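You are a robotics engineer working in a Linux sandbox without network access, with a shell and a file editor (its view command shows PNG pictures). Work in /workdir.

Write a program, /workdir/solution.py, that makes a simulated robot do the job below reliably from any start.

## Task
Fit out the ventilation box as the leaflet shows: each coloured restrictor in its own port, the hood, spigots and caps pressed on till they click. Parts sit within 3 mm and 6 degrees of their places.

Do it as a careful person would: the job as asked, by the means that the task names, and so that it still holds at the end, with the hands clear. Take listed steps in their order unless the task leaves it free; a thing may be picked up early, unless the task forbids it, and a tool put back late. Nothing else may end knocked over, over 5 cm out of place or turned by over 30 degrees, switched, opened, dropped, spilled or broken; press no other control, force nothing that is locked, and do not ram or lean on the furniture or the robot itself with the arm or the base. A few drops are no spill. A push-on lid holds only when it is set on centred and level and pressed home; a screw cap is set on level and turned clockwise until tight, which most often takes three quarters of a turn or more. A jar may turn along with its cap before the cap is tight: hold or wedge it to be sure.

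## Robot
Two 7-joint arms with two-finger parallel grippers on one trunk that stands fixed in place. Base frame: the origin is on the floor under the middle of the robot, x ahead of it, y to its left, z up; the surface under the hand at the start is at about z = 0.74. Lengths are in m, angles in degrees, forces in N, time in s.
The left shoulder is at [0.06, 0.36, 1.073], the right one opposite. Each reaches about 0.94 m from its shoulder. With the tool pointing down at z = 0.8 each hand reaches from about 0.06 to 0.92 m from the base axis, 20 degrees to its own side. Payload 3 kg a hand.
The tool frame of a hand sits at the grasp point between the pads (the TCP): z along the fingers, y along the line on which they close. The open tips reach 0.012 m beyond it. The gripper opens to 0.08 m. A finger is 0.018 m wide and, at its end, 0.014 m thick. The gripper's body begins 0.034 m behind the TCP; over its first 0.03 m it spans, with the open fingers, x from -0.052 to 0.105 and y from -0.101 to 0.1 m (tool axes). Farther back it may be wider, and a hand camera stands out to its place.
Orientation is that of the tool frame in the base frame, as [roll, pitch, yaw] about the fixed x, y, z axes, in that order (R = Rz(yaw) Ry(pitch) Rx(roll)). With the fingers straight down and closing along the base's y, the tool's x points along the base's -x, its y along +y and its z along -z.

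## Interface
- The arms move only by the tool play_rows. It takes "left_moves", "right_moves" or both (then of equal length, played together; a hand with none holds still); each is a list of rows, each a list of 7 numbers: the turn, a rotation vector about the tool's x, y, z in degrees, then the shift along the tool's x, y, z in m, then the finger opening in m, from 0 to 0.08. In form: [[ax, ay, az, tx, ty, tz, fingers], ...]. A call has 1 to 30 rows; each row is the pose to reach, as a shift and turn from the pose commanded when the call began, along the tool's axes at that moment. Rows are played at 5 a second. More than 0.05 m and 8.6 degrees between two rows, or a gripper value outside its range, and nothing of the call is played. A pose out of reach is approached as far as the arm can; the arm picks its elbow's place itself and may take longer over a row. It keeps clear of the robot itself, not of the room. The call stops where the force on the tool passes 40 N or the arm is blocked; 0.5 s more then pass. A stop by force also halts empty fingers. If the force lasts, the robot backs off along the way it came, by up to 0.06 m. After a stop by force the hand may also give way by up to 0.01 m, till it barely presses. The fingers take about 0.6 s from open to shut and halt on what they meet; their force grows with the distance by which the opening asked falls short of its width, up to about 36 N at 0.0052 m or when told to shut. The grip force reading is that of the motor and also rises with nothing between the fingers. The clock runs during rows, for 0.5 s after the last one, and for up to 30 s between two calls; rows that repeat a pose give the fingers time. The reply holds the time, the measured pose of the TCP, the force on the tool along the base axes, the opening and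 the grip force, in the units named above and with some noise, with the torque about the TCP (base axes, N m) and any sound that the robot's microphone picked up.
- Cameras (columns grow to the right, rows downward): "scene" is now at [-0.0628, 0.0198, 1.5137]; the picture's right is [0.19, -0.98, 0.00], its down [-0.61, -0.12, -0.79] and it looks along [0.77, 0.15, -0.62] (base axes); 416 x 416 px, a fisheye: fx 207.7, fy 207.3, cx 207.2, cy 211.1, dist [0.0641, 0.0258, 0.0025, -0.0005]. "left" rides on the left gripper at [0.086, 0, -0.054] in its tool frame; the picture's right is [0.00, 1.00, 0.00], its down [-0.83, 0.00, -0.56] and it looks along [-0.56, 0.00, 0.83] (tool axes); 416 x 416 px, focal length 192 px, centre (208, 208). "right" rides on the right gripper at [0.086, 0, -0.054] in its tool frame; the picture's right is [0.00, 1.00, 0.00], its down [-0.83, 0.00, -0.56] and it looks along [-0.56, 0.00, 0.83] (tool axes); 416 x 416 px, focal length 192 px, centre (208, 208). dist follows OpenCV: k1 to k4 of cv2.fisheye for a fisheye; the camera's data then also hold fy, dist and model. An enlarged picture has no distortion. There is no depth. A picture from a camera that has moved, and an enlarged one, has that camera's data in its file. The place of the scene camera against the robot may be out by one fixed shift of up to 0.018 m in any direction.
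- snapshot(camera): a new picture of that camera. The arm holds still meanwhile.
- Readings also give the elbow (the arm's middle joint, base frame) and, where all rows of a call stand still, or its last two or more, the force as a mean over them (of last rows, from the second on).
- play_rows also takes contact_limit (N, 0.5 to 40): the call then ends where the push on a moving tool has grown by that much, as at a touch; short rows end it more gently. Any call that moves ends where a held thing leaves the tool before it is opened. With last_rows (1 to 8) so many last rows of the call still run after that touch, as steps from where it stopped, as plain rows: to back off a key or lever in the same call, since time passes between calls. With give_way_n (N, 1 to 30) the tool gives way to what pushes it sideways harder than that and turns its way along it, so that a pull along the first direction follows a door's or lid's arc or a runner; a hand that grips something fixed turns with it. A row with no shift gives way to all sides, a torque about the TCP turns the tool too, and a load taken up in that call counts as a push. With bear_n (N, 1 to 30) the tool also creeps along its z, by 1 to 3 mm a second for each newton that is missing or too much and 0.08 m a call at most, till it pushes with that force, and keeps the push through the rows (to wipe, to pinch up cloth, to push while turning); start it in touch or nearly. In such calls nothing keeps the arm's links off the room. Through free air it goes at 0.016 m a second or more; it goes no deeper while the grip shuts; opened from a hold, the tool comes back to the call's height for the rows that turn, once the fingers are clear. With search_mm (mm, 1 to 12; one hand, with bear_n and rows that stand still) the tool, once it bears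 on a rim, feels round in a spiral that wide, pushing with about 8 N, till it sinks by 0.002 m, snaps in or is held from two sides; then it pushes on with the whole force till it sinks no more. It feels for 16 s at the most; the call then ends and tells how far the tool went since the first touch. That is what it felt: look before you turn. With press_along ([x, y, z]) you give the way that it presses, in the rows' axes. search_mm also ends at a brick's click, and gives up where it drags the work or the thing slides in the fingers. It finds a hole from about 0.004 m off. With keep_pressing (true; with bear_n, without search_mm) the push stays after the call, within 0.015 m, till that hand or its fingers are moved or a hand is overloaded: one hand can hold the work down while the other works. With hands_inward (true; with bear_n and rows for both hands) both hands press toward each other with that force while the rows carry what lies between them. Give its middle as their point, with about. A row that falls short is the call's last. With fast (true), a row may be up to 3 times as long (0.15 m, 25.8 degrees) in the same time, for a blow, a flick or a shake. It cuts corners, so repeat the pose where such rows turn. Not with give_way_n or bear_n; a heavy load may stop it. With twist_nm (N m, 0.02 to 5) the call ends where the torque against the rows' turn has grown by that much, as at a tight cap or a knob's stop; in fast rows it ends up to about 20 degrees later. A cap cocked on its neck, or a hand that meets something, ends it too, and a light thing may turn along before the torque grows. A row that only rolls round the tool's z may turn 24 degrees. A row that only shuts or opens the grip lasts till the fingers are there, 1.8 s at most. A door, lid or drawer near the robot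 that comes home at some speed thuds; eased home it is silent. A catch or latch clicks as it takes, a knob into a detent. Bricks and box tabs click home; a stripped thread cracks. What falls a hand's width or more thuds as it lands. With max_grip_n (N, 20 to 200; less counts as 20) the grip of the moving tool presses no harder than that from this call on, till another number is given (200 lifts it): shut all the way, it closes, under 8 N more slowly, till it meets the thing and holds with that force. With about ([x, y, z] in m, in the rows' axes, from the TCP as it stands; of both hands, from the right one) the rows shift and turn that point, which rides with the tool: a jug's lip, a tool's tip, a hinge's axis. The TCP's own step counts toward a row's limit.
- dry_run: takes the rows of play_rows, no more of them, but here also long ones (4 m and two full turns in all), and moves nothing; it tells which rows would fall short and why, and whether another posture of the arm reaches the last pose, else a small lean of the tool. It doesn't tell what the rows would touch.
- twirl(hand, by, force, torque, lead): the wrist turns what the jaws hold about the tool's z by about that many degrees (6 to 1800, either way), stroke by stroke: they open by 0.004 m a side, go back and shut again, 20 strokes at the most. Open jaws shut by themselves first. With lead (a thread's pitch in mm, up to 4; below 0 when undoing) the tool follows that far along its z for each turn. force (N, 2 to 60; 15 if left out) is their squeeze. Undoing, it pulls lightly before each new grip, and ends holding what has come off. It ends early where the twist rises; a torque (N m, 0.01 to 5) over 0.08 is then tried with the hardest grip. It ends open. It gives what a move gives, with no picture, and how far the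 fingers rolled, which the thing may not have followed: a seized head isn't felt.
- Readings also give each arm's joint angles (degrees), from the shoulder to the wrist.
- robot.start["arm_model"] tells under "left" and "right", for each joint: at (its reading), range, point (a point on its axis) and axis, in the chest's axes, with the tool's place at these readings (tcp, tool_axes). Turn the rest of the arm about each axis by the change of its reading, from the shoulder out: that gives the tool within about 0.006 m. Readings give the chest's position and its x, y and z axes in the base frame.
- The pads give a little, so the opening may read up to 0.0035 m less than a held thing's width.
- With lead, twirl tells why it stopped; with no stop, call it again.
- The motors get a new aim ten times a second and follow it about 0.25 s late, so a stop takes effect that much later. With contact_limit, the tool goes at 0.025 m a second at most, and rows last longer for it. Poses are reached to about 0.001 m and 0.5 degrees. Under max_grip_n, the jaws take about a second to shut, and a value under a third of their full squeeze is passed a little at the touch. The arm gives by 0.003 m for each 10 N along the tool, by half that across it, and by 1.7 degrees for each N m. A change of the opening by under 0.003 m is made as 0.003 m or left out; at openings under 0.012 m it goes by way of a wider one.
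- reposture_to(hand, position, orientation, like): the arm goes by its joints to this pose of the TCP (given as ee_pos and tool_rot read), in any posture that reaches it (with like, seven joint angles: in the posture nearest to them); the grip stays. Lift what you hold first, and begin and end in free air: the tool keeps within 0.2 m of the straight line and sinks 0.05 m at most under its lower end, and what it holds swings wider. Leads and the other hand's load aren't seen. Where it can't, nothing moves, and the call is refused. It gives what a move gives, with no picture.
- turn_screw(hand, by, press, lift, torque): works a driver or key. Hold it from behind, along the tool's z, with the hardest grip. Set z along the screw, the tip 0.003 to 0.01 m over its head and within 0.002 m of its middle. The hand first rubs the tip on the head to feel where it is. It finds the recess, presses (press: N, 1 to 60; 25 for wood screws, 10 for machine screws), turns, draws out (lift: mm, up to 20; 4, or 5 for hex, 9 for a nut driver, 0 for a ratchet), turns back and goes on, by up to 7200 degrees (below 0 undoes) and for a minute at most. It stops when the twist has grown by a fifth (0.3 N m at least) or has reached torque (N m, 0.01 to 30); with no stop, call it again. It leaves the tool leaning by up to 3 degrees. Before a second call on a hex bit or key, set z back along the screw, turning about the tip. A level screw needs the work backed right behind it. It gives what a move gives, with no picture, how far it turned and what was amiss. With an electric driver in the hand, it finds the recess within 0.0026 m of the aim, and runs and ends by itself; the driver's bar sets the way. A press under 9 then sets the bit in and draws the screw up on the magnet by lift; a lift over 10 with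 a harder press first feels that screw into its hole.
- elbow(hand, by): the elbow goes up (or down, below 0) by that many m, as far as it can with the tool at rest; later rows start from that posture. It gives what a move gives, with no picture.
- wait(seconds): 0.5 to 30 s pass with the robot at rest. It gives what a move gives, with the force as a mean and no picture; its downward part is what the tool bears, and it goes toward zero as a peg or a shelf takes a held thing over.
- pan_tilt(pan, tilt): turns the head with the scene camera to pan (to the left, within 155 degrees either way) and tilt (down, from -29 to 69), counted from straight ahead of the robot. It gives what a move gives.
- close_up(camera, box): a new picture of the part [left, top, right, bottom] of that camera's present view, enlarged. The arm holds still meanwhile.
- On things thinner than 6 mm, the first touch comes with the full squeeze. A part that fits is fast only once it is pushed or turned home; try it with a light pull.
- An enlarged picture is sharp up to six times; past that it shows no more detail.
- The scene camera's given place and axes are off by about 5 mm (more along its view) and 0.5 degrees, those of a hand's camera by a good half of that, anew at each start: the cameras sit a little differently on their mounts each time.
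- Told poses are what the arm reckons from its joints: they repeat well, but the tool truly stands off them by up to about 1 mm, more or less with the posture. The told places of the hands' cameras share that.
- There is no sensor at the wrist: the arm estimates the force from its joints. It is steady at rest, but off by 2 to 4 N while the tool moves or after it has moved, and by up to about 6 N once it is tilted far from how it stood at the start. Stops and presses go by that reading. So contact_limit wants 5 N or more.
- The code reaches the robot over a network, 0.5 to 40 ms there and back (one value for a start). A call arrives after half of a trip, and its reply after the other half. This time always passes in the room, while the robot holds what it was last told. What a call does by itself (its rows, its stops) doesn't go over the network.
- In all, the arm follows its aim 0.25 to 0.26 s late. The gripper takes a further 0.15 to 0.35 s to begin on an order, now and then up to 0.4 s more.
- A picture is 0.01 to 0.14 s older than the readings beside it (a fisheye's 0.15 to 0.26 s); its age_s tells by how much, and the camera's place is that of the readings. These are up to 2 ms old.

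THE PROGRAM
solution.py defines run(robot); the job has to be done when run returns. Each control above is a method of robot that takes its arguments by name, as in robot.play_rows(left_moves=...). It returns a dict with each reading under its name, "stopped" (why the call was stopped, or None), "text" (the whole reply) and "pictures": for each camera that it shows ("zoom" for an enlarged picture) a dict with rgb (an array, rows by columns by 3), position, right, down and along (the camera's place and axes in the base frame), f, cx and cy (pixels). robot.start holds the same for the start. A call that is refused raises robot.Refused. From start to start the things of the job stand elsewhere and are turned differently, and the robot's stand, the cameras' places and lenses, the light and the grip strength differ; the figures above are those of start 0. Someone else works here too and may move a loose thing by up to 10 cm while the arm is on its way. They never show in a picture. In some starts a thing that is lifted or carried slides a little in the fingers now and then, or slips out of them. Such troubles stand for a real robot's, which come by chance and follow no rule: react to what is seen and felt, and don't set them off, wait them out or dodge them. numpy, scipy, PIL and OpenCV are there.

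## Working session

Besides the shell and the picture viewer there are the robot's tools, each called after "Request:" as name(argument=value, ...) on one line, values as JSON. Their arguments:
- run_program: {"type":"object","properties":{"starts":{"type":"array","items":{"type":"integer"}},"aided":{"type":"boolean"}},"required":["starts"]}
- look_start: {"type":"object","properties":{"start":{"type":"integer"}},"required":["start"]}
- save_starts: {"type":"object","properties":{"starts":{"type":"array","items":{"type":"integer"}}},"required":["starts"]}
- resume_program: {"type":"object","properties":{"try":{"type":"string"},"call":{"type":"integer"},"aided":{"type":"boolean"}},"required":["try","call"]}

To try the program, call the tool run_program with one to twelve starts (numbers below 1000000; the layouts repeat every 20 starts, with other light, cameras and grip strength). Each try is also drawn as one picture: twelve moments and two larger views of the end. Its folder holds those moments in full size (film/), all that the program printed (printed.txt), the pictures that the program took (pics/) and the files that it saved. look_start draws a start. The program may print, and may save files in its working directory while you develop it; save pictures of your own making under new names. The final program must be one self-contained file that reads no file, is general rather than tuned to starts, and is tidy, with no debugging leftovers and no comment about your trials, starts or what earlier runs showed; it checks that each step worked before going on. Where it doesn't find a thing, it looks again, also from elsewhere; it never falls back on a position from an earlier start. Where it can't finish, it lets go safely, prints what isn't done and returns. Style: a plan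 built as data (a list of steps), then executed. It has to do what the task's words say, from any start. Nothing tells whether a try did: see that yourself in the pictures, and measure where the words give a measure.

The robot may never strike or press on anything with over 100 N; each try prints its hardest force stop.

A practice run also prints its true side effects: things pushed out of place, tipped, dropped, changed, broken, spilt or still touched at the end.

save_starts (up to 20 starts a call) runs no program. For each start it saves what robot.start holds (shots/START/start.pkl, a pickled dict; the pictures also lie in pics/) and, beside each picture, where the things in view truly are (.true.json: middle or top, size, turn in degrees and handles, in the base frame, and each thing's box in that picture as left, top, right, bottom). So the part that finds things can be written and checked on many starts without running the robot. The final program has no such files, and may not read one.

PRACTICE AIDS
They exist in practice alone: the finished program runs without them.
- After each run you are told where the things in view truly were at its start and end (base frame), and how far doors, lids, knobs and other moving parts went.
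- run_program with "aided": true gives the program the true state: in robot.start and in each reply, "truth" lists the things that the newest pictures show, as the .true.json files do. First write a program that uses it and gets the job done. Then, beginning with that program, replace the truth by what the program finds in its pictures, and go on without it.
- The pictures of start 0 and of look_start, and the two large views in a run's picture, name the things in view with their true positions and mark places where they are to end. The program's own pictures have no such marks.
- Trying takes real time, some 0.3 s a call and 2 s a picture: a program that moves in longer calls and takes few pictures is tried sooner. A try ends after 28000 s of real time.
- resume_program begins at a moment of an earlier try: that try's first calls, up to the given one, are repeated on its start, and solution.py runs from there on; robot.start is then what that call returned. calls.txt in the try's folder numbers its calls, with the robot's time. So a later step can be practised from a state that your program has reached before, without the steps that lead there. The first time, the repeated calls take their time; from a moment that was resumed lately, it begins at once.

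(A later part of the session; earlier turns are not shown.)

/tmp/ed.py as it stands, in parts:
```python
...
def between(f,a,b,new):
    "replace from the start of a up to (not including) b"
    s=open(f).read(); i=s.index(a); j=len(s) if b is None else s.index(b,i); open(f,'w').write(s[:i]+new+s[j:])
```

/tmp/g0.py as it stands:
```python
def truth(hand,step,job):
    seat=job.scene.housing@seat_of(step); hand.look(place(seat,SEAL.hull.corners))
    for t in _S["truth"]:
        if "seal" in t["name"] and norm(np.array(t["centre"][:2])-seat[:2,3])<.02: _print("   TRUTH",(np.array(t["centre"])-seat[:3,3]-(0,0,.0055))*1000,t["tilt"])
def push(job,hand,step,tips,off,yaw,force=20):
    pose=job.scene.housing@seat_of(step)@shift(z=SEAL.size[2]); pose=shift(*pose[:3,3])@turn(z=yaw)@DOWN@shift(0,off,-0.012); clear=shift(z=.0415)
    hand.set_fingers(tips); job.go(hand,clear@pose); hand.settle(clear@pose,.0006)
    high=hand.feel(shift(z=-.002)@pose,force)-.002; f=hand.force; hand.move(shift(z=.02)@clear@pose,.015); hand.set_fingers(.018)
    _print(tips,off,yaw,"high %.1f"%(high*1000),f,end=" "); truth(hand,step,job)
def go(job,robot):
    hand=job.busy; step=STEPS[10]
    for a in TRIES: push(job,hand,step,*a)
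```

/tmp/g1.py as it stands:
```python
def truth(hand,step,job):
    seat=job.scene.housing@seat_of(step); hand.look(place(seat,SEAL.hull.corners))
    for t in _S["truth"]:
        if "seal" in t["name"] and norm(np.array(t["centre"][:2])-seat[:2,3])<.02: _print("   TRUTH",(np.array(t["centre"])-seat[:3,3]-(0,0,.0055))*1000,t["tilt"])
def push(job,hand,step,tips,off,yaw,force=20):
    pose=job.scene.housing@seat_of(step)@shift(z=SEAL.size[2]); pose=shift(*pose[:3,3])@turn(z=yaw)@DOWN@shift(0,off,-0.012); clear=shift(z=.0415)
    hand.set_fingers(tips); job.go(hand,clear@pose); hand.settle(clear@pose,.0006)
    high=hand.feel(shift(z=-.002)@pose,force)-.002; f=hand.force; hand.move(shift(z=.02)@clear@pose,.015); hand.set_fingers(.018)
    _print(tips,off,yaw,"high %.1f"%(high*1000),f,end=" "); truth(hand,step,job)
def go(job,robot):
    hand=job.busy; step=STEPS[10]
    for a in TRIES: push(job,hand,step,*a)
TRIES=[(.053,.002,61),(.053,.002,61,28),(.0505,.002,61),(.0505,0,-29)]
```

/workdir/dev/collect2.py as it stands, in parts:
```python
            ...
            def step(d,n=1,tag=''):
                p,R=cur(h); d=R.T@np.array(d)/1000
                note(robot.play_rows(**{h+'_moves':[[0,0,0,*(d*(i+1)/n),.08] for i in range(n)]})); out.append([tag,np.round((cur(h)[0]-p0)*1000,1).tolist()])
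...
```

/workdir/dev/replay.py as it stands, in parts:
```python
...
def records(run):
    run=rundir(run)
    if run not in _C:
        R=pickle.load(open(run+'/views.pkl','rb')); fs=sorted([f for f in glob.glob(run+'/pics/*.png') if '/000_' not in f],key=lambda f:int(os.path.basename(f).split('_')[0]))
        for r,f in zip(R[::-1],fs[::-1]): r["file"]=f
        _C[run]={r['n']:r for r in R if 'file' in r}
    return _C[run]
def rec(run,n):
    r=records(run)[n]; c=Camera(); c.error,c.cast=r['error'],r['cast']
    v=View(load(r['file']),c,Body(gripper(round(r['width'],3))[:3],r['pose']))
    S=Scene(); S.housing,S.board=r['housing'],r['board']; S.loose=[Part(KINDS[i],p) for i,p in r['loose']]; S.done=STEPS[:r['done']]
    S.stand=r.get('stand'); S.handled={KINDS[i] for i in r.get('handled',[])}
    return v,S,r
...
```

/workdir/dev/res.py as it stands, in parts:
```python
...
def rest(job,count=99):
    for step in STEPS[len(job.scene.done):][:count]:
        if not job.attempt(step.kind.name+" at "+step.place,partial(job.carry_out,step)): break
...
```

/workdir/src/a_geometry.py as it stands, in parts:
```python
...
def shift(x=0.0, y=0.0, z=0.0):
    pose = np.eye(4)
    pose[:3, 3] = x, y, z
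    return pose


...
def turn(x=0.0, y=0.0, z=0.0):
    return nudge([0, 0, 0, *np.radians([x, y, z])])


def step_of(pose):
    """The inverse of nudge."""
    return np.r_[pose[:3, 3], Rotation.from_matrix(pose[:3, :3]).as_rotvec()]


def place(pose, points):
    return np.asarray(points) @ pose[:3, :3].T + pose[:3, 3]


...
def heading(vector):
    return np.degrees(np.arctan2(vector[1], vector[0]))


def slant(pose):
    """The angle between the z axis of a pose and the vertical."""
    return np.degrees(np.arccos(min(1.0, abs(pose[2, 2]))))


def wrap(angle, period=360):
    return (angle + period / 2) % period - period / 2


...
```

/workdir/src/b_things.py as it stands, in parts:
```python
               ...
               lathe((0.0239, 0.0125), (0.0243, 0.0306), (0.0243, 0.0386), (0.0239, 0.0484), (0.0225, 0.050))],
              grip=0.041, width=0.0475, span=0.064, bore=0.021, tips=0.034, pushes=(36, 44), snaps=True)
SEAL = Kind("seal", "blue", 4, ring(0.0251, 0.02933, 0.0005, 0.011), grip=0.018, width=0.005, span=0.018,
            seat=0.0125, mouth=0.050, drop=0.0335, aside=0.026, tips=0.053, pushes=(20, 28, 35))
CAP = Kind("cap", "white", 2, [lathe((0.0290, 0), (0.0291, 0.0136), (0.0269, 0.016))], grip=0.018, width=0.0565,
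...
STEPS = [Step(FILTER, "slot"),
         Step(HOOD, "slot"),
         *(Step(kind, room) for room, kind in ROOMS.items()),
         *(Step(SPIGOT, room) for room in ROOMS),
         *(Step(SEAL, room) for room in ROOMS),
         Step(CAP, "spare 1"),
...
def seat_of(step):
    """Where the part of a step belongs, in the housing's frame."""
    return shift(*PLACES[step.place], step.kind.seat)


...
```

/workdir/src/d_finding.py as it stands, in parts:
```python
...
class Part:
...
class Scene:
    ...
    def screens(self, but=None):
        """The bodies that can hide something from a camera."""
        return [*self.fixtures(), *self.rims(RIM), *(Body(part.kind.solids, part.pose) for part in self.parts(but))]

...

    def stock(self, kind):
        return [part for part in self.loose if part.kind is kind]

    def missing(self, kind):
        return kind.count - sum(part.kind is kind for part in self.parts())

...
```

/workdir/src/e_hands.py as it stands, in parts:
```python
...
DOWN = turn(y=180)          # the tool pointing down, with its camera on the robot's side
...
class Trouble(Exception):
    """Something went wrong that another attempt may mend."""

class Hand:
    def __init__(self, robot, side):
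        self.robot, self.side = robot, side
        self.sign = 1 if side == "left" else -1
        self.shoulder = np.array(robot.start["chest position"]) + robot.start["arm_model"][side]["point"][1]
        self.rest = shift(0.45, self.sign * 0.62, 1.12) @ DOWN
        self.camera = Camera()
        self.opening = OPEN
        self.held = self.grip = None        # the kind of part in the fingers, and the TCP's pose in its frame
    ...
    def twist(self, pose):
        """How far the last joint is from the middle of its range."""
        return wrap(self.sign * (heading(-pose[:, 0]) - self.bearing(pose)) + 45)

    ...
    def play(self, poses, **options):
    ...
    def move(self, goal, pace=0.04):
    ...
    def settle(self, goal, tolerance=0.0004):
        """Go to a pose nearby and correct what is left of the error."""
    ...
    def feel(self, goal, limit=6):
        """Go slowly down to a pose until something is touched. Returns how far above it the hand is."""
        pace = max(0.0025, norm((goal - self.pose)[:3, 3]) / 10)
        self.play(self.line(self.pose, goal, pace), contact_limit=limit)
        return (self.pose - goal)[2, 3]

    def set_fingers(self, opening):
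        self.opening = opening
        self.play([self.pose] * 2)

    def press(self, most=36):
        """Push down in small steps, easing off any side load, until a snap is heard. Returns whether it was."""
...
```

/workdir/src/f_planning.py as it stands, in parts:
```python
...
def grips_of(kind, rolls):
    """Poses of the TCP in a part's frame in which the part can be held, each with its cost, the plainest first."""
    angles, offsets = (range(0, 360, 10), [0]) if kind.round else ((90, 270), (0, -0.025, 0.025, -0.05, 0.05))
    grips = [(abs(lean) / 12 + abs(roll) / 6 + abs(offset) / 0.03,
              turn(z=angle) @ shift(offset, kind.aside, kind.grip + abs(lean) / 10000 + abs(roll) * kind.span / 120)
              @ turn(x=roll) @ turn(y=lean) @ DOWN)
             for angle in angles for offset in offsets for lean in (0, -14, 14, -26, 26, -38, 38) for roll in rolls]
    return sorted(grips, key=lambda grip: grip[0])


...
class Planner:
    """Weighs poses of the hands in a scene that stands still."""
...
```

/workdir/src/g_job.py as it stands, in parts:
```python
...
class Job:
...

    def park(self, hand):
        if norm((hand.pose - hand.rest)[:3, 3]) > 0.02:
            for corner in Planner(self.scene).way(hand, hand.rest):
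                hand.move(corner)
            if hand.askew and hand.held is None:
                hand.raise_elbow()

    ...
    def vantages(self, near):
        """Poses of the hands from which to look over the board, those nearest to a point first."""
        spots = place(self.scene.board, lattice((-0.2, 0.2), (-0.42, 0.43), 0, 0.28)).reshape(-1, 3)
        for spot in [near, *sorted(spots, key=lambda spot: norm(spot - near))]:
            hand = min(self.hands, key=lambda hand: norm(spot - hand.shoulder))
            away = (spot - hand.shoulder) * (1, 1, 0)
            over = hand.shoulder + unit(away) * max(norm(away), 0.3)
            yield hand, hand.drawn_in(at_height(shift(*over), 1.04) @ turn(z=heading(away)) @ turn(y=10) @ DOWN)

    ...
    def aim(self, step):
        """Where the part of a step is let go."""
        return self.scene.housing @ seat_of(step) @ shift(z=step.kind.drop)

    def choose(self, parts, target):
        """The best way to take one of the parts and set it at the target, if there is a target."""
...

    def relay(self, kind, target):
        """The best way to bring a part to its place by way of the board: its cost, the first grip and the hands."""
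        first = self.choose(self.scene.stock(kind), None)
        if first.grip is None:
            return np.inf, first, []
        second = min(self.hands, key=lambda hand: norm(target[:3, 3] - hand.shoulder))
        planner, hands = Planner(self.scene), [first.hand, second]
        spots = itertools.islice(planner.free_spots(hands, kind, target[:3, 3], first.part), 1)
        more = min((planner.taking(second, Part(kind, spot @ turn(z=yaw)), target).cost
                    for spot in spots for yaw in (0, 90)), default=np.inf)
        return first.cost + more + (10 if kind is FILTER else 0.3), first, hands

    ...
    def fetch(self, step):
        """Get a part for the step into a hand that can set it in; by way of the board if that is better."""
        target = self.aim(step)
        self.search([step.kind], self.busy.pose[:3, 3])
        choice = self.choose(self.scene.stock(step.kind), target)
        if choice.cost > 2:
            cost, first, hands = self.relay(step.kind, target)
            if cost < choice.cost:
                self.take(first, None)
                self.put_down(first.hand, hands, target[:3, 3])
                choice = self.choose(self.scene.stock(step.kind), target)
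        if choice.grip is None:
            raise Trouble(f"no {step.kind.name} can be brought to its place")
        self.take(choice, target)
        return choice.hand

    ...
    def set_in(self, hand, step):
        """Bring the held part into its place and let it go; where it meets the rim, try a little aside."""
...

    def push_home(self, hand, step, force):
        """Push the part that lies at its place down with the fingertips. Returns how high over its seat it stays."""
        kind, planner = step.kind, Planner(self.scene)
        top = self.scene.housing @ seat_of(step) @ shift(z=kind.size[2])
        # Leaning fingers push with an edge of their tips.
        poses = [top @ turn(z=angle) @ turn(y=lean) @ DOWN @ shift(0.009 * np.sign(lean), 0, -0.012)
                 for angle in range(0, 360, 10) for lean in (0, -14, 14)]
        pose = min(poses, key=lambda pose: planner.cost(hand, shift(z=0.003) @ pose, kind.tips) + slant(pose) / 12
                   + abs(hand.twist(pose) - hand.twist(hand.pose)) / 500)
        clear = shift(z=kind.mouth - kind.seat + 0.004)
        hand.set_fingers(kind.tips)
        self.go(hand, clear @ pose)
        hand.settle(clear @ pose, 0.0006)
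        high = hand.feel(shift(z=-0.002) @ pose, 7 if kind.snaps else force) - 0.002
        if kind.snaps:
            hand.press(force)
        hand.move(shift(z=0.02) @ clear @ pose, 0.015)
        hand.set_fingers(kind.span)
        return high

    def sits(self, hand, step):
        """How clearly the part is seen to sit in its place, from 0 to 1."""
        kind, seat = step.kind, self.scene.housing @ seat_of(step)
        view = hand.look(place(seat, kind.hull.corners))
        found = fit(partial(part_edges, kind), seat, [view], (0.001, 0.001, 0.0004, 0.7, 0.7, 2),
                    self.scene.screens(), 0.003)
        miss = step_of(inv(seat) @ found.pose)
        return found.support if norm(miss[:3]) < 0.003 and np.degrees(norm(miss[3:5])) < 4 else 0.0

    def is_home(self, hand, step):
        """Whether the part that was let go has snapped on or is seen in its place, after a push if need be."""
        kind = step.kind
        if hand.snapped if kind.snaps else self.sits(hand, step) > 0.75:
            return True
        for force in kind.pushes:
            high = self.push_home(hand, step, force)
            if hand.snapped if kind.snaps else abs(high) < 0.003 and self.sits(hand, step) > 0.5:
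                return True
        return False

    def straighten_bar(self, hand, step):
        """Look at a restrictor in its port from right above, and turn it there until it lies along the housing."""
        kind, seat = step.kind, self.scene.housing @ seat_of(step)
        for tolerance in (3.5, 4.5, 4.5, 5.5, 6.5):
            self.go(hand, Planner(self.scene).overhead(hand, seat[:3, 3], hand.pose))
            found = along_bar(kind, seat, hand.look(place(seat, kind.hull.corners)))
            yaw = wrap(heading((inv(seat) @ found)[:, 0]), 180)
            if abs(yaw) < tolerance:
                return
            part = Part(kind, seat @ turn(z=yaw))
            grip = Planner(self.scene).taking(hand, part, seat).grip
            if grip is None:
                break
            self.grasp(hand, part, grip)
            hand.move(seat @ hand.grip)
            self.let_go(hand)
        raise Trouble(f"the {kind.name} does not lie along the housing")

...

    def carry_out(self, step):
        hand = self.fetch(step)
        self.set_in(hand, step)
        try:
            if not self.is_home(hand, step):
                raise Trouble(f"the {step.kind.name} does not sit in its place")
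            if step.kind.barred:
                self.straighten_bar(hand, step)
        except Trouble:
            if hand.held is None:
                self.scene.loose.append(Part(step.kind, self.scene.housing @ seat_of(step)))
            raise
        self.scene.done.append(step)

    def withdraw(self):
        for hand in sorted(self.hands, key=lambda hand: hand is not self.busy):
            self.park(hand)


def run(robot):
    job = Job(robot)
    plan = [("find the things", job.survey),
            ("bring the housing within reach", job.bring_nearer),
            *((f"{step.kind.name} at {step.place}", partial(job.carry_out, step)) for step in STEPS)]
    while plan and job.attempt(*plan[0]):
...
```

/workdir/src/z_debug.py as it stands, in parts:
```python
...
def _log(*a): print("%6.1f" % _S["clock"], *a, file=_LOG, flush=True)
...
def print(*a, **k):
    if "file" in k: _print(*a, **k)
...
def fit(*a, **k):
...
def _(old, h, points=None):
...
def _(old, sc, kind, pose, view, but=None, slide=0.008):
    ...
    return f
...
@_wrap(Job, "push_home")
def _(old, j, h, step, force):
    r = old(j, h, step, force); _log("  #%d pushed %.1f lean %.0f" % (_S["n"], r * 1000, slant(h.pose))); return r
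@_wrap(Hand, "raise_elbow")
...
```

```bash
cd /workdir && cat > /tmp/s.py <<'E'
import sys; sys.path.insert(0,'/workdir/dev')
from replay import *
np.set_printoptions(precision=2,suppress=True,linewidth=200)
rows=[]
for run in sorted(glob.glob('/workdir/runs/03[016]_*'))[::2]:
    try: R=records(run)
    except Exception as e: continue
    for n,r in R.items():
        if r['by']=='sits' and 10<=r['done']<14:
            v,S,r=rec(run,n); step=STEPS[r['done']]; out=[]
            for dz in (0,.001):
                seat=S.housing@seat_of(step)@shift(z=dz)
                f=fit(partial(part_edges,SEAL),seat,[v],(0.001,0.001,0.0004,0.7,0.7,2),S.screens(),0.003); m=step_of(inv(seat)@f.pose)
                out+=[f.support,norm(m[:2])*1000,m[2]*1000,np.degrees(norm(m[3:5]))]
            rows.append(out)
rows=np.array(rows); print(len(rows)); g=rows[rows[:,0]>.6]
print(np.percentile(g,[0,10,50,90,100],axis=0)); print(rows[rows[:,0]<=.6])
E
python /tmp/s.py; grep -h "pushed" runs/03[01]_*/log.txt | awk '{print $4}' | sort -n | uniq -c | head -60
```

```text
52
[[ 0.79  0.17 -0.11  0.    0.77  0.1  -0.43  0.04]
 [ 0.89  0.23 -0.05  0.05  0.87  0.22 -0.38  0.12]
 [ 0.94  0.67  0.13  0.17  0.93  0.62 -0.18  0.22]
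 [ 0.96  1.02  0.36  0.34  0.96  1.22  0.08  0.35]
 [ 0.98  1.28  0.7   0.48  0.97  1.52  0.26  0.5 ]]
[[ 0.04  0.15 -0.    0.01  0.02  0.21  0.01  0.01]
 [ 0.02  0.29  0.01  0.01  0.02  0.13  0.01  0.01]
 [ 0.03  0.2  -0.    0.01  0.01  0.2  -0.    0.02]
 [ 0.01  0.71  0.    0.04  0.02  0.39 -0.    0.03]]
      1 0.0
      1 0.2
      1 1.0
      3 1.1
      1 1.2
      1 1.3
      7 1.4
      4 1.5
      6 1.6
      8 1.7
      2 1.8
      4 1.9
      4 2.0
      4 2.1
      2 2.2
      1 2.3
      1 2.4
      1 2.5
      1 2.6
      1 2.8
      1 2.9
```

```bash
cd /workdir && cat > /tmp/e.py <<'E'
import sys; sys.path.insert(0,'/workdir/dev'); from ed import *
sub(B,"seat=0.0125, mouth=0.050, drop=0.0335, aside=0.026, tips=0.053, pushes=(20, 28, 35))",
      "seat=0.0128, mouth=0.050, drop=0.0332, aside=0.026, tips=0.0508, pushes=(20, 25, 30, 35),\n            rolls=(0, -15, -28))")
sub(B,"grip=0.041, width=0.0475, span=0.064, bore=0.021, tips=0.034, pushes=(36, 44), snaps=True)",
      "grip=0.041, width=0.0475, span=0.064, bore=0.021, tips=0.034, pushes=(36, 44), snaps=True)")
sub(F,'''    grips = [(abs(lean) / 12 + abs(roll) / 6 + abs(offset) / 0.03,''','''    leans = 0, -14, 14, -20, 20, -26, 26, -32, 32, -38, 38
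    grips = [(abs(lean) / 12 + abs(roll) / 6 + abs(offset) / 0.03,''')
sub(F,"for lean in (0, -14, 14, -26, 26, -38, 38) for roll in rolls]","for lean in leans for roll in rolls]")
between(D,"    def stock(self, kind):","    def missing(",'''    def lying_at(self, step):
        """The loose parts of a step's kind that lie at its place."""
        seat = self.housing @ seat_of(step)
        return [part for part in self.loose if part.kind is step.kind and norm((part.pose - seat)[:2, 3]) < 0.03]

    def stock(self, step):
        """The loose parts that may serve a step. One that lies at its place already bars the way for the others."""
        return self.lying_at(step) or [part for part in self.loose if part.kind is step.kind]

''')
sub(Eh,'''class Hand:''','''class Gone(Trouble):
    """A part has left the place where it was let go."""


class Hand:''')
sub(G,'''    def park(self, hand):''','''    def nearest_hand(self, point):
        return min(self.hands, key=lambda hand: norm(point - hand.shoulder))

    def park(self, hand):''')
sub(G,"hand = min(self.hands, key=lambda hand: norm(spot - hand.shoulder))","hand = self.nearest_hand(spot)")
between(G,"    def relay(self, kind, target):","        planner, hands = Planner",'''    def relay(self, step):
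        """The best way to bring a part to its place by way of the board: its cost, the first grip and the hands."""
        kind, target = step.kind, self.aim(step)
        first = self.choose(self.scene.stock(step), None)
        if first.grip is None:
            return np.inf, first, []
        second = self.nearest_hand(target[:3, 3])
''')
sub(G,"self.scene.stock(step.kind)","self.scene.stock(step)",0)
sub(G,"self.relay(step.kind, target)","self.relay(step)")
between(G,"    def push_home(","    def sits(",'''    def push_home(self, hand, step, force, swing):
        """Push the part at its place down with the fingertips, swung round by about that angle from how they stand.

        Returns how high over its seat it stays.
        """
        kind, planner = step.kind, Planner(self.scene)

        def cost(pose):
            turning = hand.twist(pose) - hand.twist(hand.pose)
            return (planner.cost(hand, shift(z=0.003) @ pose, kind.tips) + slant(pose) / 12 + abs(turning) / 500
                    + (abs(wrap(turning - swing, 180)) / 60 if swing else 0))

        top = self.scene.housing @ seat_of(step) @ shift(z=kind.size[2])
        # Leaning fingers push with an edge of their tips.
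        pose = min((top @ turn(z=angle) @ turn(y=lean) @ DOWN @ shift(0.009 * np.sign(lean), 0, -0.012)
                    for angle in range(0, 360, 10) for lean in (0, -14, 14)), key=cost)
        clear = shift(z=kind.mouth - kind.seat + 0.004)
        hand.set_fingers(kind.tips)
        self.go(hand, clear @ pose)
        hand.settle(clear @ pose, 0.0006)
        high = hand.feel(shift(z=-0.002) @ pose, 7 if kind.snaps else force) - 0.002
        if kind.snaps:
            hand.press(force)
        hand.move(shift(z=0.02) @ clear @ pose, 0.015)
        hand.set_fingers(kind.span)
        return high

''')
between(G,"    def is_home(","    def straighten_bar(",'''    def make_sure(self, hand, step):
        """See to it that the part that was let go has snapped on or is seen in its place, with pushes if need be."""
        kind = step.kind
        if hand.snapped if kind.snaps else self.sits(hand, step) > 0.75:
            return
        highs = []
        # A cocked part is righted by a push across the last one.
        for force, swing in zip(kind.pushes, (0, 90, 45, 90)):
            highs.append(self.push_home(hand, step, force, swing))
            if hand.snapped if kind.snaps else highs[-1] < 0.004 and self.sits(hand, step) > 0.5:
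                return
            if len(highs) > 1 and max(highs[-2:]) < -0.001:
                raise Gone(f"the {kind.name} has left its place")
        raise Trouble(f"the {kind.name} does not sit in its place")

''')
between(G,"    def carry_out(","    def withdraw(",'''    def carry_out(self, step):
        """Bring a part to its place and see that it sits; one that lies there and cannot be lifted is pushed on."""
        kind, scene = step.kind, self.scene
        lying = scene.lying_at(step)
        if lying and self.choose(lying, None).grip is None:
            scene.loose.remove(lying[0])
            hand = self.nearest_hand(lying[0].pose[:3, 3])
            hand.snapped = False
        else:
            hand = self.fetch(step)
        try:
            if hand.held:
                self.set_in(hand, step)
            self.make_sure(hand, step)
            if kind.barred:
                self.straighten_bar(hand, step)
        except Trouble as trouble:
            seat = scene.housing @ seat_of(step)
            if hand.held is None and norm((hand.pose - seat)[:2, 3]) < 0.1 and not isinstance(trouble, Gone):
                scene.loose.append(Part(kind, seat))
            raise
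        scene.done.append(step)

''')
sub(Z,'''def _(old, j, h, step, force):
    r = old(j, h, step, force); _log("  #%d pushed %.1f lean %.0f" % (_S["n"], r * 1000, slant(h.pose))); return r''','''def _(old, j, h, step, force, swing):
    r = old(j, h, step, force, swing); _log("  #%d pushed %.1f lean %.0f yaw %.0f" % (_S["n"], r * 1000, slant(h.pose), heading(h.pose[:, 0]))); return r''')
E
python /tmp/e.py && cat build.sh && ./build.sh && grep -n "stock(\|relay(" src/*.py dev/*.py | head -20; sed -n 1,60p src/a_geometry.py
```

```text
#!/bin/bash
cd /workdir; if [ "$1" = final ]; then cat src/[a-y]_*.py > solution.py; else cat src/[a-z]_*.py > solution.py; fi; python -c "import solution" && wc -l solution.py
1733 solution.py
src/d_finding.py:241:    def stock(self, step):
src/g_job.py:124:    def relay(self, step):
src/g_job.py:127:        first = self.choose(self.scene.stock(step), None)
src/g_job.py:220:        choice = self.choose(self.scene.stock(step), target)
src/g_job.py:222:            cost, first, hands = self.relay(step)
src/g_job.py:226:                choice = self.choose(self.scene.stock(step), target)
dev/final_v1.py:800:    def stock(self, kind):
dev/final_v1.py:1226:    def relay(self, kind, target):
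dev/final_v1.py:1228:        first = self.choose(self.scene.stock(kind), None)
dev/final_v1.py:1321:        choice = self.choose(self.scene.stock(step.kind), target)
dev/final_v1.py:1323:            cost, first, hands = self.relay(step.kind, target)
dev/final_v1.py:1327:                choice = self.choose(self.scene.stock(step.kind), target)
dev/mc.py:32:        tgt=J.aim(step); c=J.choose(S.stock(step.kind),tgt); cost,part,how=c.cost,c.part,'d'; g=c.grip
dev/mc.py:34:            cr,first,hands=J.relay(step.kind,tgt)
dev/mc.py:38:            keep=S.loose; S.loose=[part]; free=J.choose(S.stock(step.kind),None).cost; S.loose=keep
dev/mc.py:39:            how+='%.1f/%.1f'%(J.choose(S.stock(step.kind),None).cost,free)
dev/mc2.py:17:        tgt=J.aim(step); c=J.choose(S.stock(step.kind),tgt); cost,part,how=c.cost,c.part,'d'
dev/mc2.py:19:            cr,first,hands=J.relay(step.kind,tgt)
"""Fit out the ventilation box as its leaflet shows.

The job is the list STEPS. For each step a hand looks at the part, takes it, measures it in the
fingers and against the housing, sets it in and checks the result. Lengths are in m, angles in
degrees, and poses are 4 x 4 matrices.
"""
import itertools
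from collections import namedtuple
from contextlib import suppress
from dataclasses import dataclass
from functools import lru_cache, partial

import cv2
import numpy as np
from numpy.linalg import inv, norm
from scipy.optimize import least_squares, linprog
from scipy.spatial import ConvexHull
from scipy.spatial.transform import Rotation


# ---------------------------------------------------------------- geometry

def shift(x=0.0, y=0.0, z=0.0):
    pose = np.eye(4)
    pose[:3, 3] = x, y, z
    return pose


def nudge(step):
    """The pose made of a shift (first three numbers) and a rotation vector in radians."""
    pose = shift(*step[:3])
    pose[:3, :3] = cv2.Rodrigues(np.array(step[3:], float))[0]
    return pose


def turn(x=0.0, y=0.0, z=0.0):
    return nudge([0, 0, 0, *np.radians([x, y, z])])


def step_of(pose):
    """The inverse of nudge."""
    return np.r_[pose[:3, 3], Rotation.from_matrix(pose[:3, :3]).as_rotvec()]


def place(pose, points):
    return np.asarray(points) @ pose[:3, :3].T + pose[:3, 3]


def at_height(pose, z):
    return shift(z=z - pose[2, 3]) @ pose


def heading(vector):
    return np.degrees(np.arctan2(vector[1], vector[0]))


def slant(pose):
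    """The angle between the z axis of a pose and the vertical."""
    return np.degrees(np.arccos(min(1.0, abs(pose[2, 2]))))
```

```bash
cd /workdir && tail -3 /tmp/g1.py; ls runs | tail -5; cat runs/038*/printed.txt | head -20; cp /tmp/g0.py /tmp/g1.py; cat >> /tmp/g1.py <<'E'
def go(job,robot):
    hand=job.busy; step=STEPS[10]
    push(job,hand,step,*FIRST)
    job.make_sure(hand,step); truth(hand,step,job)
E
grep -n "TRIES" runs/038*/*.py 2>/dev/null | tail -2
```

```text
    hand=job.busy; step=STEPS[10]
    for a in TRIES: push(job,hand,step,*a)
TRIES=[(.053,.002,61),(.053,.002,61,28),(.0505,.002,61),(.0505,0,-29)]
035_start218
036_start214
036_start216
037_start214
038_start214
0.053 0.002 61 high 5.7 [-1.6 -0.3 11.5]    TRUTH [ 0.1  0.9 11.4] 12
0.053 0.002 61 high 4.9 [-5.4 -1.4 12.4]    TRUTH [ 0.1  0.9 10.4] 12
0.0505 0.002 61 high 5.2 [-3.2  2.  14.3]    TRUTH [1.1 0.9 9.4] 11
0.0505 0 -29 high 1.4 [-2.2 -0.4  6.1]    TRUTH [1.1 0.9 1.4] 0
done 10
1726:    for a in TRIES: push(job,hand,step,*a)
1727:TRIES=[(.053,.002,61),(.053,.002,61,28),(.0505,.002,61),(.0505,0,-29)]
```

```bash
cd /workdir && echo 'FIRST=(.053,.002,61)' >> /tmp/g1.py && python dev/res.py 036_start214 312 /tmp/g1.py
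```

```text
right 10 None
```

Request:
resume_program(try="035_start214", call=299, aided=true)

```text
start 214: the program ran to its end; ended at 429 s after 19 calls; force stops 0; side effects: none; picture: runs/039_start214/film.png
truly, at the start (base frame, m): air distribution housing middle [0.678, -0.025, 0.793], turned -88.0 degrees; pleated filter middle [0.666, 0.225, 0.785], turned -88.0 degrees; green flow restrictor middle [0.527, 0.026, 0.76], turned -88.0 degrees; yellow flow restrictor middle [0.541, -0.173, 0.76], turned -90.0 degrees; red flow restrictor middle [0.618, 0.371, 0.76], turned -78.0 degrees; yellow flow restrictor middle [0.489, -0.07, 0.76], turned -95.0 degrees; blue duct seal middle [0.632, -0.346, 0.754], turned -88.0 degrees; blue duct seal middle [0.635, -0.431, 0.754], turned -88.0 degrees; blue duct seal middle [0.722, -0.343, 0.754], turned -88.0 degrees; blue duct seal middle [0.749, -0.453, 0.754], turned -111.0 degrees; orange filter hood middle [0.616, 0.272, 0.759], turned -92.0 degrees; black duct spigot middle [0.54, -0.264, 0.774], turned -88.0 degrees; black duct spigot middle [0.542, -0.349, 0.774], turned -88.0 degrees; black duct spigot middle [0.545, -0.434, 0.774], turned -88.0 degrees; black duct spigot middle [0.683, -0.265, 0.774], turned 161.0 degrees; white blanking cap middle [0.502, 0.198, 0.757], turned 179.0 degrees
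truly, at the end (base frame, m): air distribution housing middle [0.678, -0.025, 0.793], turned -88.0 degrees; green flow restrictor middle [0.722, 0.012, 0.84], turned -88.0 degrees; yellow flow restrictor middle [0.636, -0.076, 0.84], turned -88.0 degrees; red flow restrictor middle [0.634, 0.009, 0.84], turned -89.0 degrees; blue duct seal middle [0.722, 0.012, 0.848], turned -71.0 degrees; blue duct seal middle [0.635, -0.431, 0.754], turned -88.0 degrees; blue duct seal middle [0.722, -0.343, 0.754], turned -88.0 degrees; blue duct seal middle [0.749, -0.453, 0.754], turned -111.0 degrees; orange filter hood middle [0.675, 0.082, 0.84], turned -88.0 degrees; black duct spigot middle [0.721, 0.012, 0.854], turned -72.0 degrees; black duct spigot middle [0.726, -0.158, 0.854], turned -73.0 degrees; black duct spigot middle [0.636, -0.076, 0.854], turned -53.0 degrees; black duct spigot middle [0.633, 0.009, 0.854], turned -155.0 degrees; white blanking cap middle [0.502, 0.198, 0.757], turned 179.0 degrees; white blanking cap middle [0.734, 0.372, 0.757], turned 175.0 degrees; brown kitting board middle [0.734, -0.038, 0.752], turned -88.0 degrees
0.053 0.002 61 high 5.0 [-1.1 -0.3 11.3]    TRUTH [ 0.1  0.9 10.1] 12
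   TRUTH [1.1 0.9 1.1] 0
done 10
```

```bash
cd /workdir && cat runs/039_start214/log.txt; cp /tmp/g0.py /tmp/g1.py; echo 'TRIES=[(.0508,.002,61),(.0508,-.002,61),(.0508,.003,-29)]' >> /tmp/g1.py;  python dev/res.py 036_start214 312 /tmp/g1.py
```

```text
 415.9   #7 feel from [-0.   0.4] to [0.4 0.9 7. ] F [-1.1 -0.3 11.3]
 418.9   #11 sits 0.12/0.14 [-0.2 -0.1  0.   0.1 -0.  -0. ] False vs truth [ -0.3  -0.6 -10.4] 
 425.6   #15 feel from [-0.6 -0. ] to [ 0.1 -0.4  2.9] F [0.8 0.3 2. ]
 428.6   #17 pushed 0.9 lean 0 yaw -119
 428.6   #18 sits 0.96/0.15 [-0.7  0.1  0.   0.3 -0.2  0.2] True vs truth [-1.1 -0.2 -1.4] 
 428.6 END cpu 1 done 10
right 10 None
```

Request:
resume_program(try="035_start214", call=299, aided=true)

```text
start 214: the program ran to its end; ended at 440 s after 25 calls; force stops 0; side effects: none; picture: runs/040_start214/film.png
truly, at the start (base frame, m): air distribution housing middle [0.678, -0.025, 0.793], turned -88.0 degrees; pleated filter middle [0.666, 0.225, 0.785], turned -88.0 degrees; green flow restrictor middle [0.527, 0.026, 0.76], turned -88.0 degrees; yellow flow restrictor middle [0.541, -0.173, 0.76], turned -90.0 degrees; red flow restrictor middle [0.618, 0.371, 0.76], turned -78.0 degrees; yellow flow restrictor middle [0.489, -0.07, 0.76], turned -95.0 degrees; blue duct seal middle [0.632, -0.346, 0.754], turned -88.0 degrees; blue duct seal middle [0.635, -0.431, 0.754], turned -88.0 degrees; blue duct seal middle [0.722, -0.343, 0.754], turned -88.0 degrees; blue duct seal middle [0.749, -0.453, 0.754], turned -111.0 degrees; orange filter hood middle [0.616, 0.272, 0.759], turned -92.0 degrees; black duct spigot middle [0.54, -0.264, 0.774], turned -88.0 degrees; black duct spigot middle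 [0.542, -0.349, 0.774], turned -88.0 degrees; black duct spigot middle [0.545, -0.434, 0.774], turned -88.0 degrees; black duct spigot middle [0.683, -0.265, 0.774], turned 161.0 degrees; white blanking cap middle [0.502, 0.198, 0.757], turned 179.0 degrees
truly, at the end (base frame, m): air distribution housing middle [0.678, -0.025, 0.793], turned -88.0 degrees; green flow restrictor middle [0.721, 0.012, 0.84], turned -88.0 degrees; red flow restrictor middle [0.634, 0.009, 0.84], turned -89.0 degrees; blue duct seal middle [0.722, 0.012, 0.848], turned -71.0 degrees; blue duct seal middle [0.635, -0.431, 0.754], turned -88.0 degrees; blue duct seal middle [0.722, -0.343, 0.754], turned -88.0 degrees; blue duct seal middle [0.749, -0.453, 0.754], turned -111.0 degrees; orange filter hood middle [0.675, 0.082, 0.84], turned -88.0 degrees; black duct spigot middle [0.721, 0.012, 0.854], turned -72.0 degrees; black duct spigot middle [0.726, -0.158, 0.854], turned -73.0 degrees; black duct spigot middle [0.636, -0.076, 0.854], turned -53.0 degrees; black duct spigot middle [0.633, 0.009, 0.854], turned -155.0 degrees; white blanking cap middle [0.502, 0.198, 0.757], turned 179.0 degrees; white blanking cap middle [0.734, 0.372, 0.757], turned 175.0 degrees; brown kitting board middle [0.734, -0.038, 0.752], turned -88.0 degrees; leaflet middle [0.898, -0.243, 0.882], turned -88.0 degrees
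0.0508 0.002 61 high 1.0 [-1.2 -1.8  7.1]    TRUTH [1.1 0.9 1.1] 0
0.0508 -0.002 61 high 1.1 [-1.7 -0.2  6.4]    TRUTH [1.1 0.9 1.1] 0
0.0508 0.003 -29 high 1.2 [-2.2 -3.4  6.9]    TRUTH [1.1 0.9 1.1] 0
done 10
```

```bash
cd /workdir && cat > /tmp/g1.py <<'E'
def go(job,robot):
    s=job.scene; _log([p.kind.name for p in s.loose])
    s.loose.append(Part(SEAL,s.housing@seat_of(STEPS[10]))); rest(job,1)
    s.stock(STEPS[11])[0].pose=s.housing@seat_of(STEPS[11]); rest(job,1)
    s.stock(STEPS[14])[0].pose=s.housing@seat_of(STEPS[14]); rest(job)
E
python dev/res.py 036_start214 312 /tmp/g1.py
```

```text
right 10 None
```

Request:
resume_program(try="035_start214", call=299)

```text
start 214: the program ran to its end; ended at 664 s after 182 calls; force stops 0; side effects: none; picture: runs/041_start214/film.png
truly, at the start (base frame, m): air distribution housing middle [0.678, -0.025, 0.793], turned -88.0 degrees; pleated filter middle [0.666, 0.225, 0.785], turned -88.0 degrees; green flow restrictor middle [0.527, 0.026, 0.76], turned -88.0 degrees; yellow flow restrictor middle [0.541, -0.173, 0.76], turned -90.0 degrees; red flow restrictor middle [0.618, 0.371, 0.76], turned -78.0 degrees; yellow flow restrictor middle [0.489, -0.07, 0.76], turned -95.0 degrees; blue duct seal middle [0.632, -0.346, 0.754], turned -88.0 degrees; blue duct seal middle [0.635, -0.431, 0.754], turned -88.0 degrees; blue duct seal middle [0.722, -0.343, 0.754], turned -88.0 degrees; blue duct seal middle [0.749, -0.453, 0.754], turned -111.0 degrees; orange filter hood middle [0.616, 0.272, 0.759], turned -92.0 degrees; black duct spigot middle [0.54, -0.264, 0.774], turned -88.0 degrees; black duct spigot middle [0.542, -0.349, 0.774], turned -88.0 degrees; black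 duct spigot middle [0.545, -0.434, 0.774], turned -88.0 degrees; black duct spigot middle [0.683, -0.265, 0.774], turned 161.0 degrees; white blanking cap middle [0.502, 0.198, 0.757], turned 179.0 degrees
truly, at the end (base frame, m): air distribution housing middle [0.678, -0.025, 0.793], turned -88.0 degrees; yellow flow restrictor middle [0.636, -0.076, 0.84], turned -88.0 degrees; blue duct seal middle [0.726, -0.159, 0.848], turned -62.0 degrees; blue duct seal middle [0.635, -0.076, 0.848], turned -81.0 degrees; orange filter hood middle [0.675, 0.082, 0.84], turned -88.0 degrees; black duct spigot middle [0.721, 0.012, 0.854], turned -72.0 degrees; black duct spigot middle [0.726, -0.158, 0.854], turned -73.0 degrees; black duct spigot middle [0.636, -0.076, 0.854], turned -53.0 degrees; black duct spigot middle [0.633, 0.009, 0.854], turned -155.0 degrees; white blanking cap middle [0.724, -0.073, 0.837], turned -174.0 degrees; white blanking cap middle [0.638, -0.161, 0.837], turned 136.0 degrees; brown kitting board middle [0.734, -0.038, 0.752], turned -88.0 degrees; leaflet middle [0.898, -0.243, 0.882], turned -88.0 degrees
done 16
```

```bash
cd /workdir && grep -v "grip \|track\|closed\|  w 0" runs/041_start214/log.txt | cut -c1-170 | head -60; grep -n "" runs/035_start216/calls.txt | sed -n '285,306p' | cut -c1-150; grep -n "STEP\|PRINT" runs/036_start216/log.txt | tail -8
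```

```text
   0.0 ['seal', 'seal', 'seal', 'cap', 'cap']
   0.0 STEP #0 seal lounge
   0.0   #1 sits 0.00/0.00 [-0. -0.  0.  0.  0.  0.] False vs truth  
 428.3   #9 feel from [0.5 0.2] to [ 0.3 -0.2  3.5] F [-0.3 -0.3  5.8]
 431.1   #11 pushed 1.5 lean 0 yaw 122
 431.1   #12 sits 0.88/0.14 [-0.6  0.4 -0.   0.3 -0.2 -0.4] True vs truth  
 431.1 STEP #12 seal bed 1
 431.1   #13 sits 0.00/0.26 [0. 0. 0. 0. 0. 0.] False vs truth  
 450.2   #20 feel from [0.2 0.5] to [0.1 0.  0.2] F [ 1.1 -0.2  0.7]
 453.2   #22 pushed -1.8 lean 0 yaw -129
 453.2   #23 sits 0.00/0.14 [0. 0. 0. 0. 0. 0.] False vs truth  
 463.7   #29 feel from [-0.4  0.3] to [ 0.4 -0.6 -0.2] F [-0.2  1.4 -0.8]
 466.8   #31 pushed -2.2 lean 0 yaw -38
 466.8   #32 sits 0.00/0.15 [0. 0. 0. 0. 0. 0.] False vs truth  
 466.8 PRINT seal at bed 1: the seal has left its place
 477.0   #35 elbow right [-145   34  122  127  -30   75   -9] [-16 -16 -16 128  -5  68 -30]
 477.0 STEP #35 seal bed 1
 478.9   #37 discover ['sea'] missing []
 478.9  #37 take right cost 0.9 lean 0 [ 633. -432.  749.] 
 483.4   #40 measure 0.97/0.28 [0.1 0.6 0.3] slant 1 vs truth 
 487.8   #43 feel from [-0.  -0.1] to [ 0.1  0.1 -0.3] F [0.4 0.  0. ]
 498.8   #54 feel from [0.  0.2] to [ 0.2 -0.2 -0.2] F [-0.6  1.9  0.3]
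 501.2   #57 sits 0.93/0.15 [ 0.2 -0.1  0.1  0.2 -0.  -0.8] True vs truth  
 501.2 STEP #57 seal bed 2
 501.2  #57 take right cost 0.9 lean 0 [ 748. -454.  749.] 
 506.4   #61 measure 0.95/0.28 [-0.4  1.3 -0.3] slant 0 vs truth 
 510.7   #64 feel from [0.5 0.5] to [-0.7  0.3 -0.2] F [0.1 1.  0.5]
 523.6   #77 feel from [-0.4 -0.1] to [-0.6  0.1 -0.8] F [-0.2 -0.7  1.5]
 526.0   #80 sits 0.92/0.15 [-0.9 -0.6  0.2  0.1 -0.2  1.2] True vs truth  
 526.0 STEP #80 seal study
 526.0  #80 take right cost 0.9 lean 0 [ 721. -345.  749.] 
 530.8   #84 measure 0.97/0.28 [-0.2  0.8 -0.3] slant 0 vs truth 
 534.9   #87 feel from [0.  0.2] to [-0.3 -0.5  0.6] F [-0.4  0.3  1.6]
 548.4   #101 feel from [ 0.3 -0.7] to [-0.7  0.   0.2] F [ 1.8 -0.6 -0.9]
 550.9   #104 sits 0.95/0.15 [-0.2 -0.6 -0.1  0.  -0.3 -0.7] True vs truth  
 550.9 STEP #104 cap spare 1
 550.9  #104 take right cost 0.9 lean 0 [723. -73. 829.] 
 555.0   #107 measure 0.31/0.19 [10.2 -0.5  0.2] slant 0 vs truth 
 557.9   #109 measure 0.28/0.35 [ 7.8 -4.7 -2. ] slant 5 vs truth 
 562.8   #111 measure 0.30/0.35 [ 6.6 -6.1 -2.3] slant 0 vs truth 
 567.9   #113 measure 0.29/0.48 [ 6.8 -5.7 -2.3] slant 1 vs truth 
 573.3   #115 measure 0.33/0.59 [ 6.7 -5.7 -2.6] slant 0 vs truth 
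 573.3   #116 discover [] missing ['cap']
 573.3 PRINT cap at spare 1: the cap is not where it was
 573.3 STEP #116 cap spare 1
 576.8   #118 discover ['cap'] missing []
 576.8  #118 take left cost 1.0 lean 0 [501. 198. 749.] 
 588.0   #122 measure 0.96/0.18 [ 0.3  0.5 -0. ] slant 0 vs truth 
 593.5   #126 feel from [0.  0.1] to [ 0.4 -0.3 -0.4] F [1.7 0.3 0. ]
 606.4   #137 feel from [ 0.2 -0.2] to [ 0.  -0.1  4.8] F [1.  0.8 2.3]
 616.2   #145 feel from [-0.2 -0.1] to [ 0.  -0.2  4.7] F [0.1 1.  2. ]
 620.4   #149 press True [-2  1  9]-0.1 [-2  2 16]-0.3 [-1  2 21]-1.4 [-1  1  4]-1.3
 623.4   #151 pushed 2.7 lean 0 yaw 131
 623.4 STEP #151 cap spare 2
 623.4  #151 take left cost 0.9 lean 0 [734. 370. 749.] 
 629.3   #155 measure 1.00/0.18 [-1.2  2.8 -0.2] slant 0 vs truth 
 634.1   #158 feel from [ 0.7 -0.1] to [ 0.  -0.4 -0. ] F [0.8 1.  1.9]
 647.3   #168 feel from [0.1 0. ] to [-0.1 -0.4  5.2] F [0.3 0.9 1.7]
 657.6   #177 feel from [-0.4 -0.3] to [0.6 0.3 4.6] F [0.  2.7 6.7]
 660.7   #180 press True [-1  5 14]-0.2 [-2  3 21]-1.1 [0 1 7]-1.1
285:285 378.2 s play_rows
286:286 381.1 s play_rows
287:287 382.2 s play_rows
288:288 382.2 s close_up
289:289 383.9 s play_rows
290:290 384.8 s play_rows
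291:291 386.6 s play_rows
292:292 387.9 s play_rows
293:293 389.2 s play_rows
294:294 390.9 s play_rows
295:295 393.5 s play_rows
296:296 398.1 s play_rows
297:297 399.0 s play_rows
298:298 402.3 s play_rows
299:299 402.4 s snapshot
300:300 408.2 s play_rows
301:301 411.5 s play_rows
302:302 412.6 s play_rows
303:303 412.7 s close_up
304:304 414.4 s play_rows
305:305 415.3 s play_rows
306:306 416.9 s play_rows
159: 404.6 STEP #302 seal bed 1
172: 430.1 STEP #326 seal bed 2
185: 455.3 STEP #350 seal study
198: 480.9 STEP #374 cap spare 1
213: 524.8 STEP #405 cap spare 2
220: 542.1 PRINT cap at spare 2: the cap slipped out of the fingers
221: 542.1 STEP #416 cap spare 2
237: 588.7 PRINT The ventilation box is fitted out.
```

```bash
cd /workdir && python - <<'E'
import sys; sys.path.insert(0,'/workdir/dev'); from ed import *
sub(Z,'''heading(h.pose[:, 0]))); return r''','''heading(h.pose[:, 0])), "twist %.0f" % h.twist(h.pose), np.round(_S[h.side]).astype(int)); return r''')
E
sed -n 296,330p runs/041_start214/calls.txt | cut -c1-100; cat > /tmp/g1.py <<'E'
def go(job,robot):
    s=job.scene; h=job.busy; play=h.play
    def rec(*a,**k): play(*a,**k); _log("    ",h.pose[:3,3]*1000,"tw %.0f"%h.twist(h.pose),np.round(_S[h.side]).astype(int))
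    h.play=rec; _log("tw",h.twist(h.pose),robot.start["right_joint angles"])
    s.loose.append(Part(SEAL,s.housing@seat_of(STEPS[10]))); rest(job,1)
    s.stock(STEPS[11])[0].pose=s.housing@seat_of(STEPS[11])
    with suppress(Trouble): job.carry_out(STEPS[11])
E
python dev/res.py 036_start214 312 /tmp/g1.py
```

```text
296 404.8 s play_rows
297 406.1 s play_rows
298 407.5 s play_rows
299 407.5 s close_up
300 411.4 s close_up
301 413.1 s play_rows
302 414.1 s play_rows
303 418.5 s play_rows
304 423.1 s play_rows
305 424.0 s play_rows
306 424.9 s play_rows
307 425.6 s play_rows
308 428.3 s play_rows
309 429.8 s play_rows
310 431.1 s play_rows
311 431.1 s close_up
312 434.7 s close_up
313 436.5 s play_rows
314 437.4 s play_rows
315 441.7 s play_rows
316 445.6 s play_rows
317 446.5 s play_rows
318 447.4 s play_rows
319 450.2 s play_rows
320 451.9 s play_rows
321 453.2 s play_rows
322 453.2 s close_up
323 455.2 s play_rows
324 456.1 s play_rows
325 459.2 s play_rows
326 460.1 s play_rows
327 461.0 s play_rows
328 463.7 s play_rows
329 465.5 s play_rows
330 466.8 s play_rows
right 10 None
```

Request:
resume_program(try="035_start214", call=299)

```text
start 214: the program ran to its end; ended at 470 s after 35 calls; force stops 0; side effects: none; picture: runs/042_start214/film.png
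truly, at the start (base frame, m): air distribution housing middle [0.678, -0.025, 0.793], turned -88.0 degrees; pleated filter middle [0.666, 0.225, 0.785], turned -88.0 degrees; green flow restrictor middle [0.527, 0.026, 0.76], turned -88.0 degrees; yellow flow restrictor middle [0.541, -0.173, 0.76], turned -90.0 degrees; red flow restrictor middle [0.618, 0.371, 0.76], turned -78.0 degrees; yellow flow restrictor middle [0.489, -0.07, 0.76], turned -95.0 degrees; blue duct seal middle [0.632, -0.346, 0.754], turned -88.0 degrees; blue duct seal middle [0.635, -0.431, 0.754], turned -88.0 degrees; blue duct seal middle [0.722, -0.343, 0.754], turned -88.0 degrees; blue duct seal middle [0.749, -0.453, 0.754], turned -111.0 degrees; orange filter hood middle [0.616, 0.272, 0.759], turned -92.0 degrees; black duct spigot middle [0.54, -0.264, 0.774], turned -88.0 degrees; black duct spigot middle [0.542, -0.349, 0.774], turned -88.0 degrees; black duct spigot middle [0.545, -0.434, 0.774], turned -88.0 degrees; black duct spigot middle [0.683, -0.265, 0.774], turned 161.0 degrees; white blanking cap middle [0.502, 0.198, 0.757], turned 179.0 degrees
truly, at the end (base frame, m): air distribution housing middle [0.678, -0.025, 0.793], turned -88.0 degrees; yellow flow restrictor middle [0.727, -0.158, 0.84], turned -88.0 degrees; blue duct seal middle [0.722, 0.011, 0.848], turned -72.0 degrees; blue duct seal middle [0.635, -0.431, 0.754], turned -88.0 degrees; blue duct seal middle [0.722, -0.343, 0.754], turned -88.0 degrees; blue duct seal middle [0.749, -0.453, 0.754], turned -111.0 degrees; orange filter hood middle [0.675, 0.082, 0.84], turned -88.0 degrees; black duct spigot middle [0.721, 0.012, 0.854], turned -72.0 degrees; black duct spigot middle [0.726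, -0.158, 0.854], turned -73.0 degrees; black duct spigot middle [0.636, -0.076, 0.854], turned -53.0 degrees; black duct spigot middle [0.633, 0.009, 0.854], turned -155.0 degrees; white blanking cap middle [0.502, 0.198, 0.757], turned 179.0 degrees; white blanking cap middle [0.734, 0.372, 0.757], turned 175.0 degrees; leaflet middle [0.898, -0.243, 0.882], turned -88.0 degrees; brown kitting board middle [0.734, -0.038, 0.752], turned -88.0 degrees
done 11
```

```bash
cd /workdir && cut -c1-150 runs/042_start214/log.txt
```

```text
   0.0 tw 14.01758324919166 [1.4, 55.3, 46.9, 70.7, -39.6, 70.9, -13.4]
   0.0 STEP #0 seal lounge
   0.0   #1 sits 0.00/0.00 [-0. -0.  0.  0.  0.  0.] False vs truth  
 413.9      [699.   23.1 939.6] tw 14 [  1  54  47  70 -39  72 -14]
 418.3      [ 449.8 -620.4 1119. ] tw 11 [-72 -19  35 128  12  68 -43]
 428.6   #8 feel from [-0.2  0.2] to [-0.2 -0.3  3.4] F [-2.6  0.4  5.7]
 431.5   #10 pushed 1.4 lean 0 yaw 122 twist 14 [ 29  45  -1  73   1  62 -31]
 431.5   #11 sits 0.88/0.14 [-0.5  0.4  0.2  0.2 -0.3  0.1] True vs truth  
 431.5 STEP #11 seal bed 1
 431.5   #12 sits 0.00/0.26 [0. 0. 0. 0. 0. 0.] False vs truth  
 436.9      [ 449.9 -620.5 1119.1] tw 11 [-72 -19  35 128  12  68 -43]
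 446.1      [ 724.5 -158.1  939.4] tw 10 [-21  44  49  89 -36  63 -15]
 447.0      [ 724.9 -159.5  905.5] tw 10 [-20  47  47  90 -37  60 -14]
 447.9      [ 725.7 -158.   906. ] tw 10 [-20  47  47  90 -38  60 -14]
 448.6      [ 725.8 -158.9  904.9] tw 11 [-19  47  46  90 -38  60 -14]
 449.3      [ 724.6 -159.2  905. ] tw 11 [-20  47  46  90 -38  60 -14]
 450.0      [ 724.6 -159.2  905. ] tw 10 [-20  47  47  90 -37  60 -14]
 450.7      [ 725.6 -158.   904.7] tw 10 [-19  47  46  90 -38  60 -14]
 453.4      [ 725.3 -158.8  862.1] tw 11 [-18  50  44  90 -40  56 -13]
 453.4   #23 feel from [0.4 0.8] to [0.1 0.  0.2] F [ 1.  -0.8  0. ]
 455.1      [ 725.  -159.   925.1] tw 11 [-20  46  48  90 -37  62 -14]
 456.4      [ 725.1 -158.9  925. ] tw 11 [-20  46  48  90 -37  62 -14]
 456.4   #25 pushed -1.8 lean 0 yaw -129 twist 11 [-20  46  48  90 -37  62 -14]
 456.4   #26 sits 0.00/0.15 [0. 0. 0. 0. 0. 0.] False vs truth  
 458.4      [ 725.  -158.9  925. ] tw 11 [-20  46  48  90 -37  62 -14]
 459.4      [ 724.9 -158.9  939.9] tw 11 [-21  44  48  89 -36  63 -15]
 462.5      [ 725.3 -159.1  940.1] tw -80 [ -27   52   60   88  -47   68 -100]
 463.4      [ 724.9 -159.   905. ] tw -80 [-27  55  59  89 -50  66 -99]
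 464.3      [ 725.7 -158.6  904.8] tw -80 [-27  55  59  88 -50  66 -99]
 467.0      [ 724.7 -159.2  862.2] tw -80 [-26  58  56  89 -52  62 -98]
 467.0   #32 feel from [0.5 0.2] to [-0.5 -0.4  0.3] F [1.  1.1 1.8]
 468.7      [ 725.2 -158.4  925.3] tw -80 [-27  54  60  88 -49  68 -99]
 470.1      [ 725.2 -158.4  925.2] tw -80 [-27  54  60  88 -49  68 -99]
 470.1   #34 pushed -1.7 lean 0 yaw -38 twist -80 [-27  54  60  88 -49  68 -99]
 470.1   #35 sits 0.00/0.15 [0. 0. 0. 0. 0. 0.] False vs truth  
 470.1 END cpu 9 done 11
```

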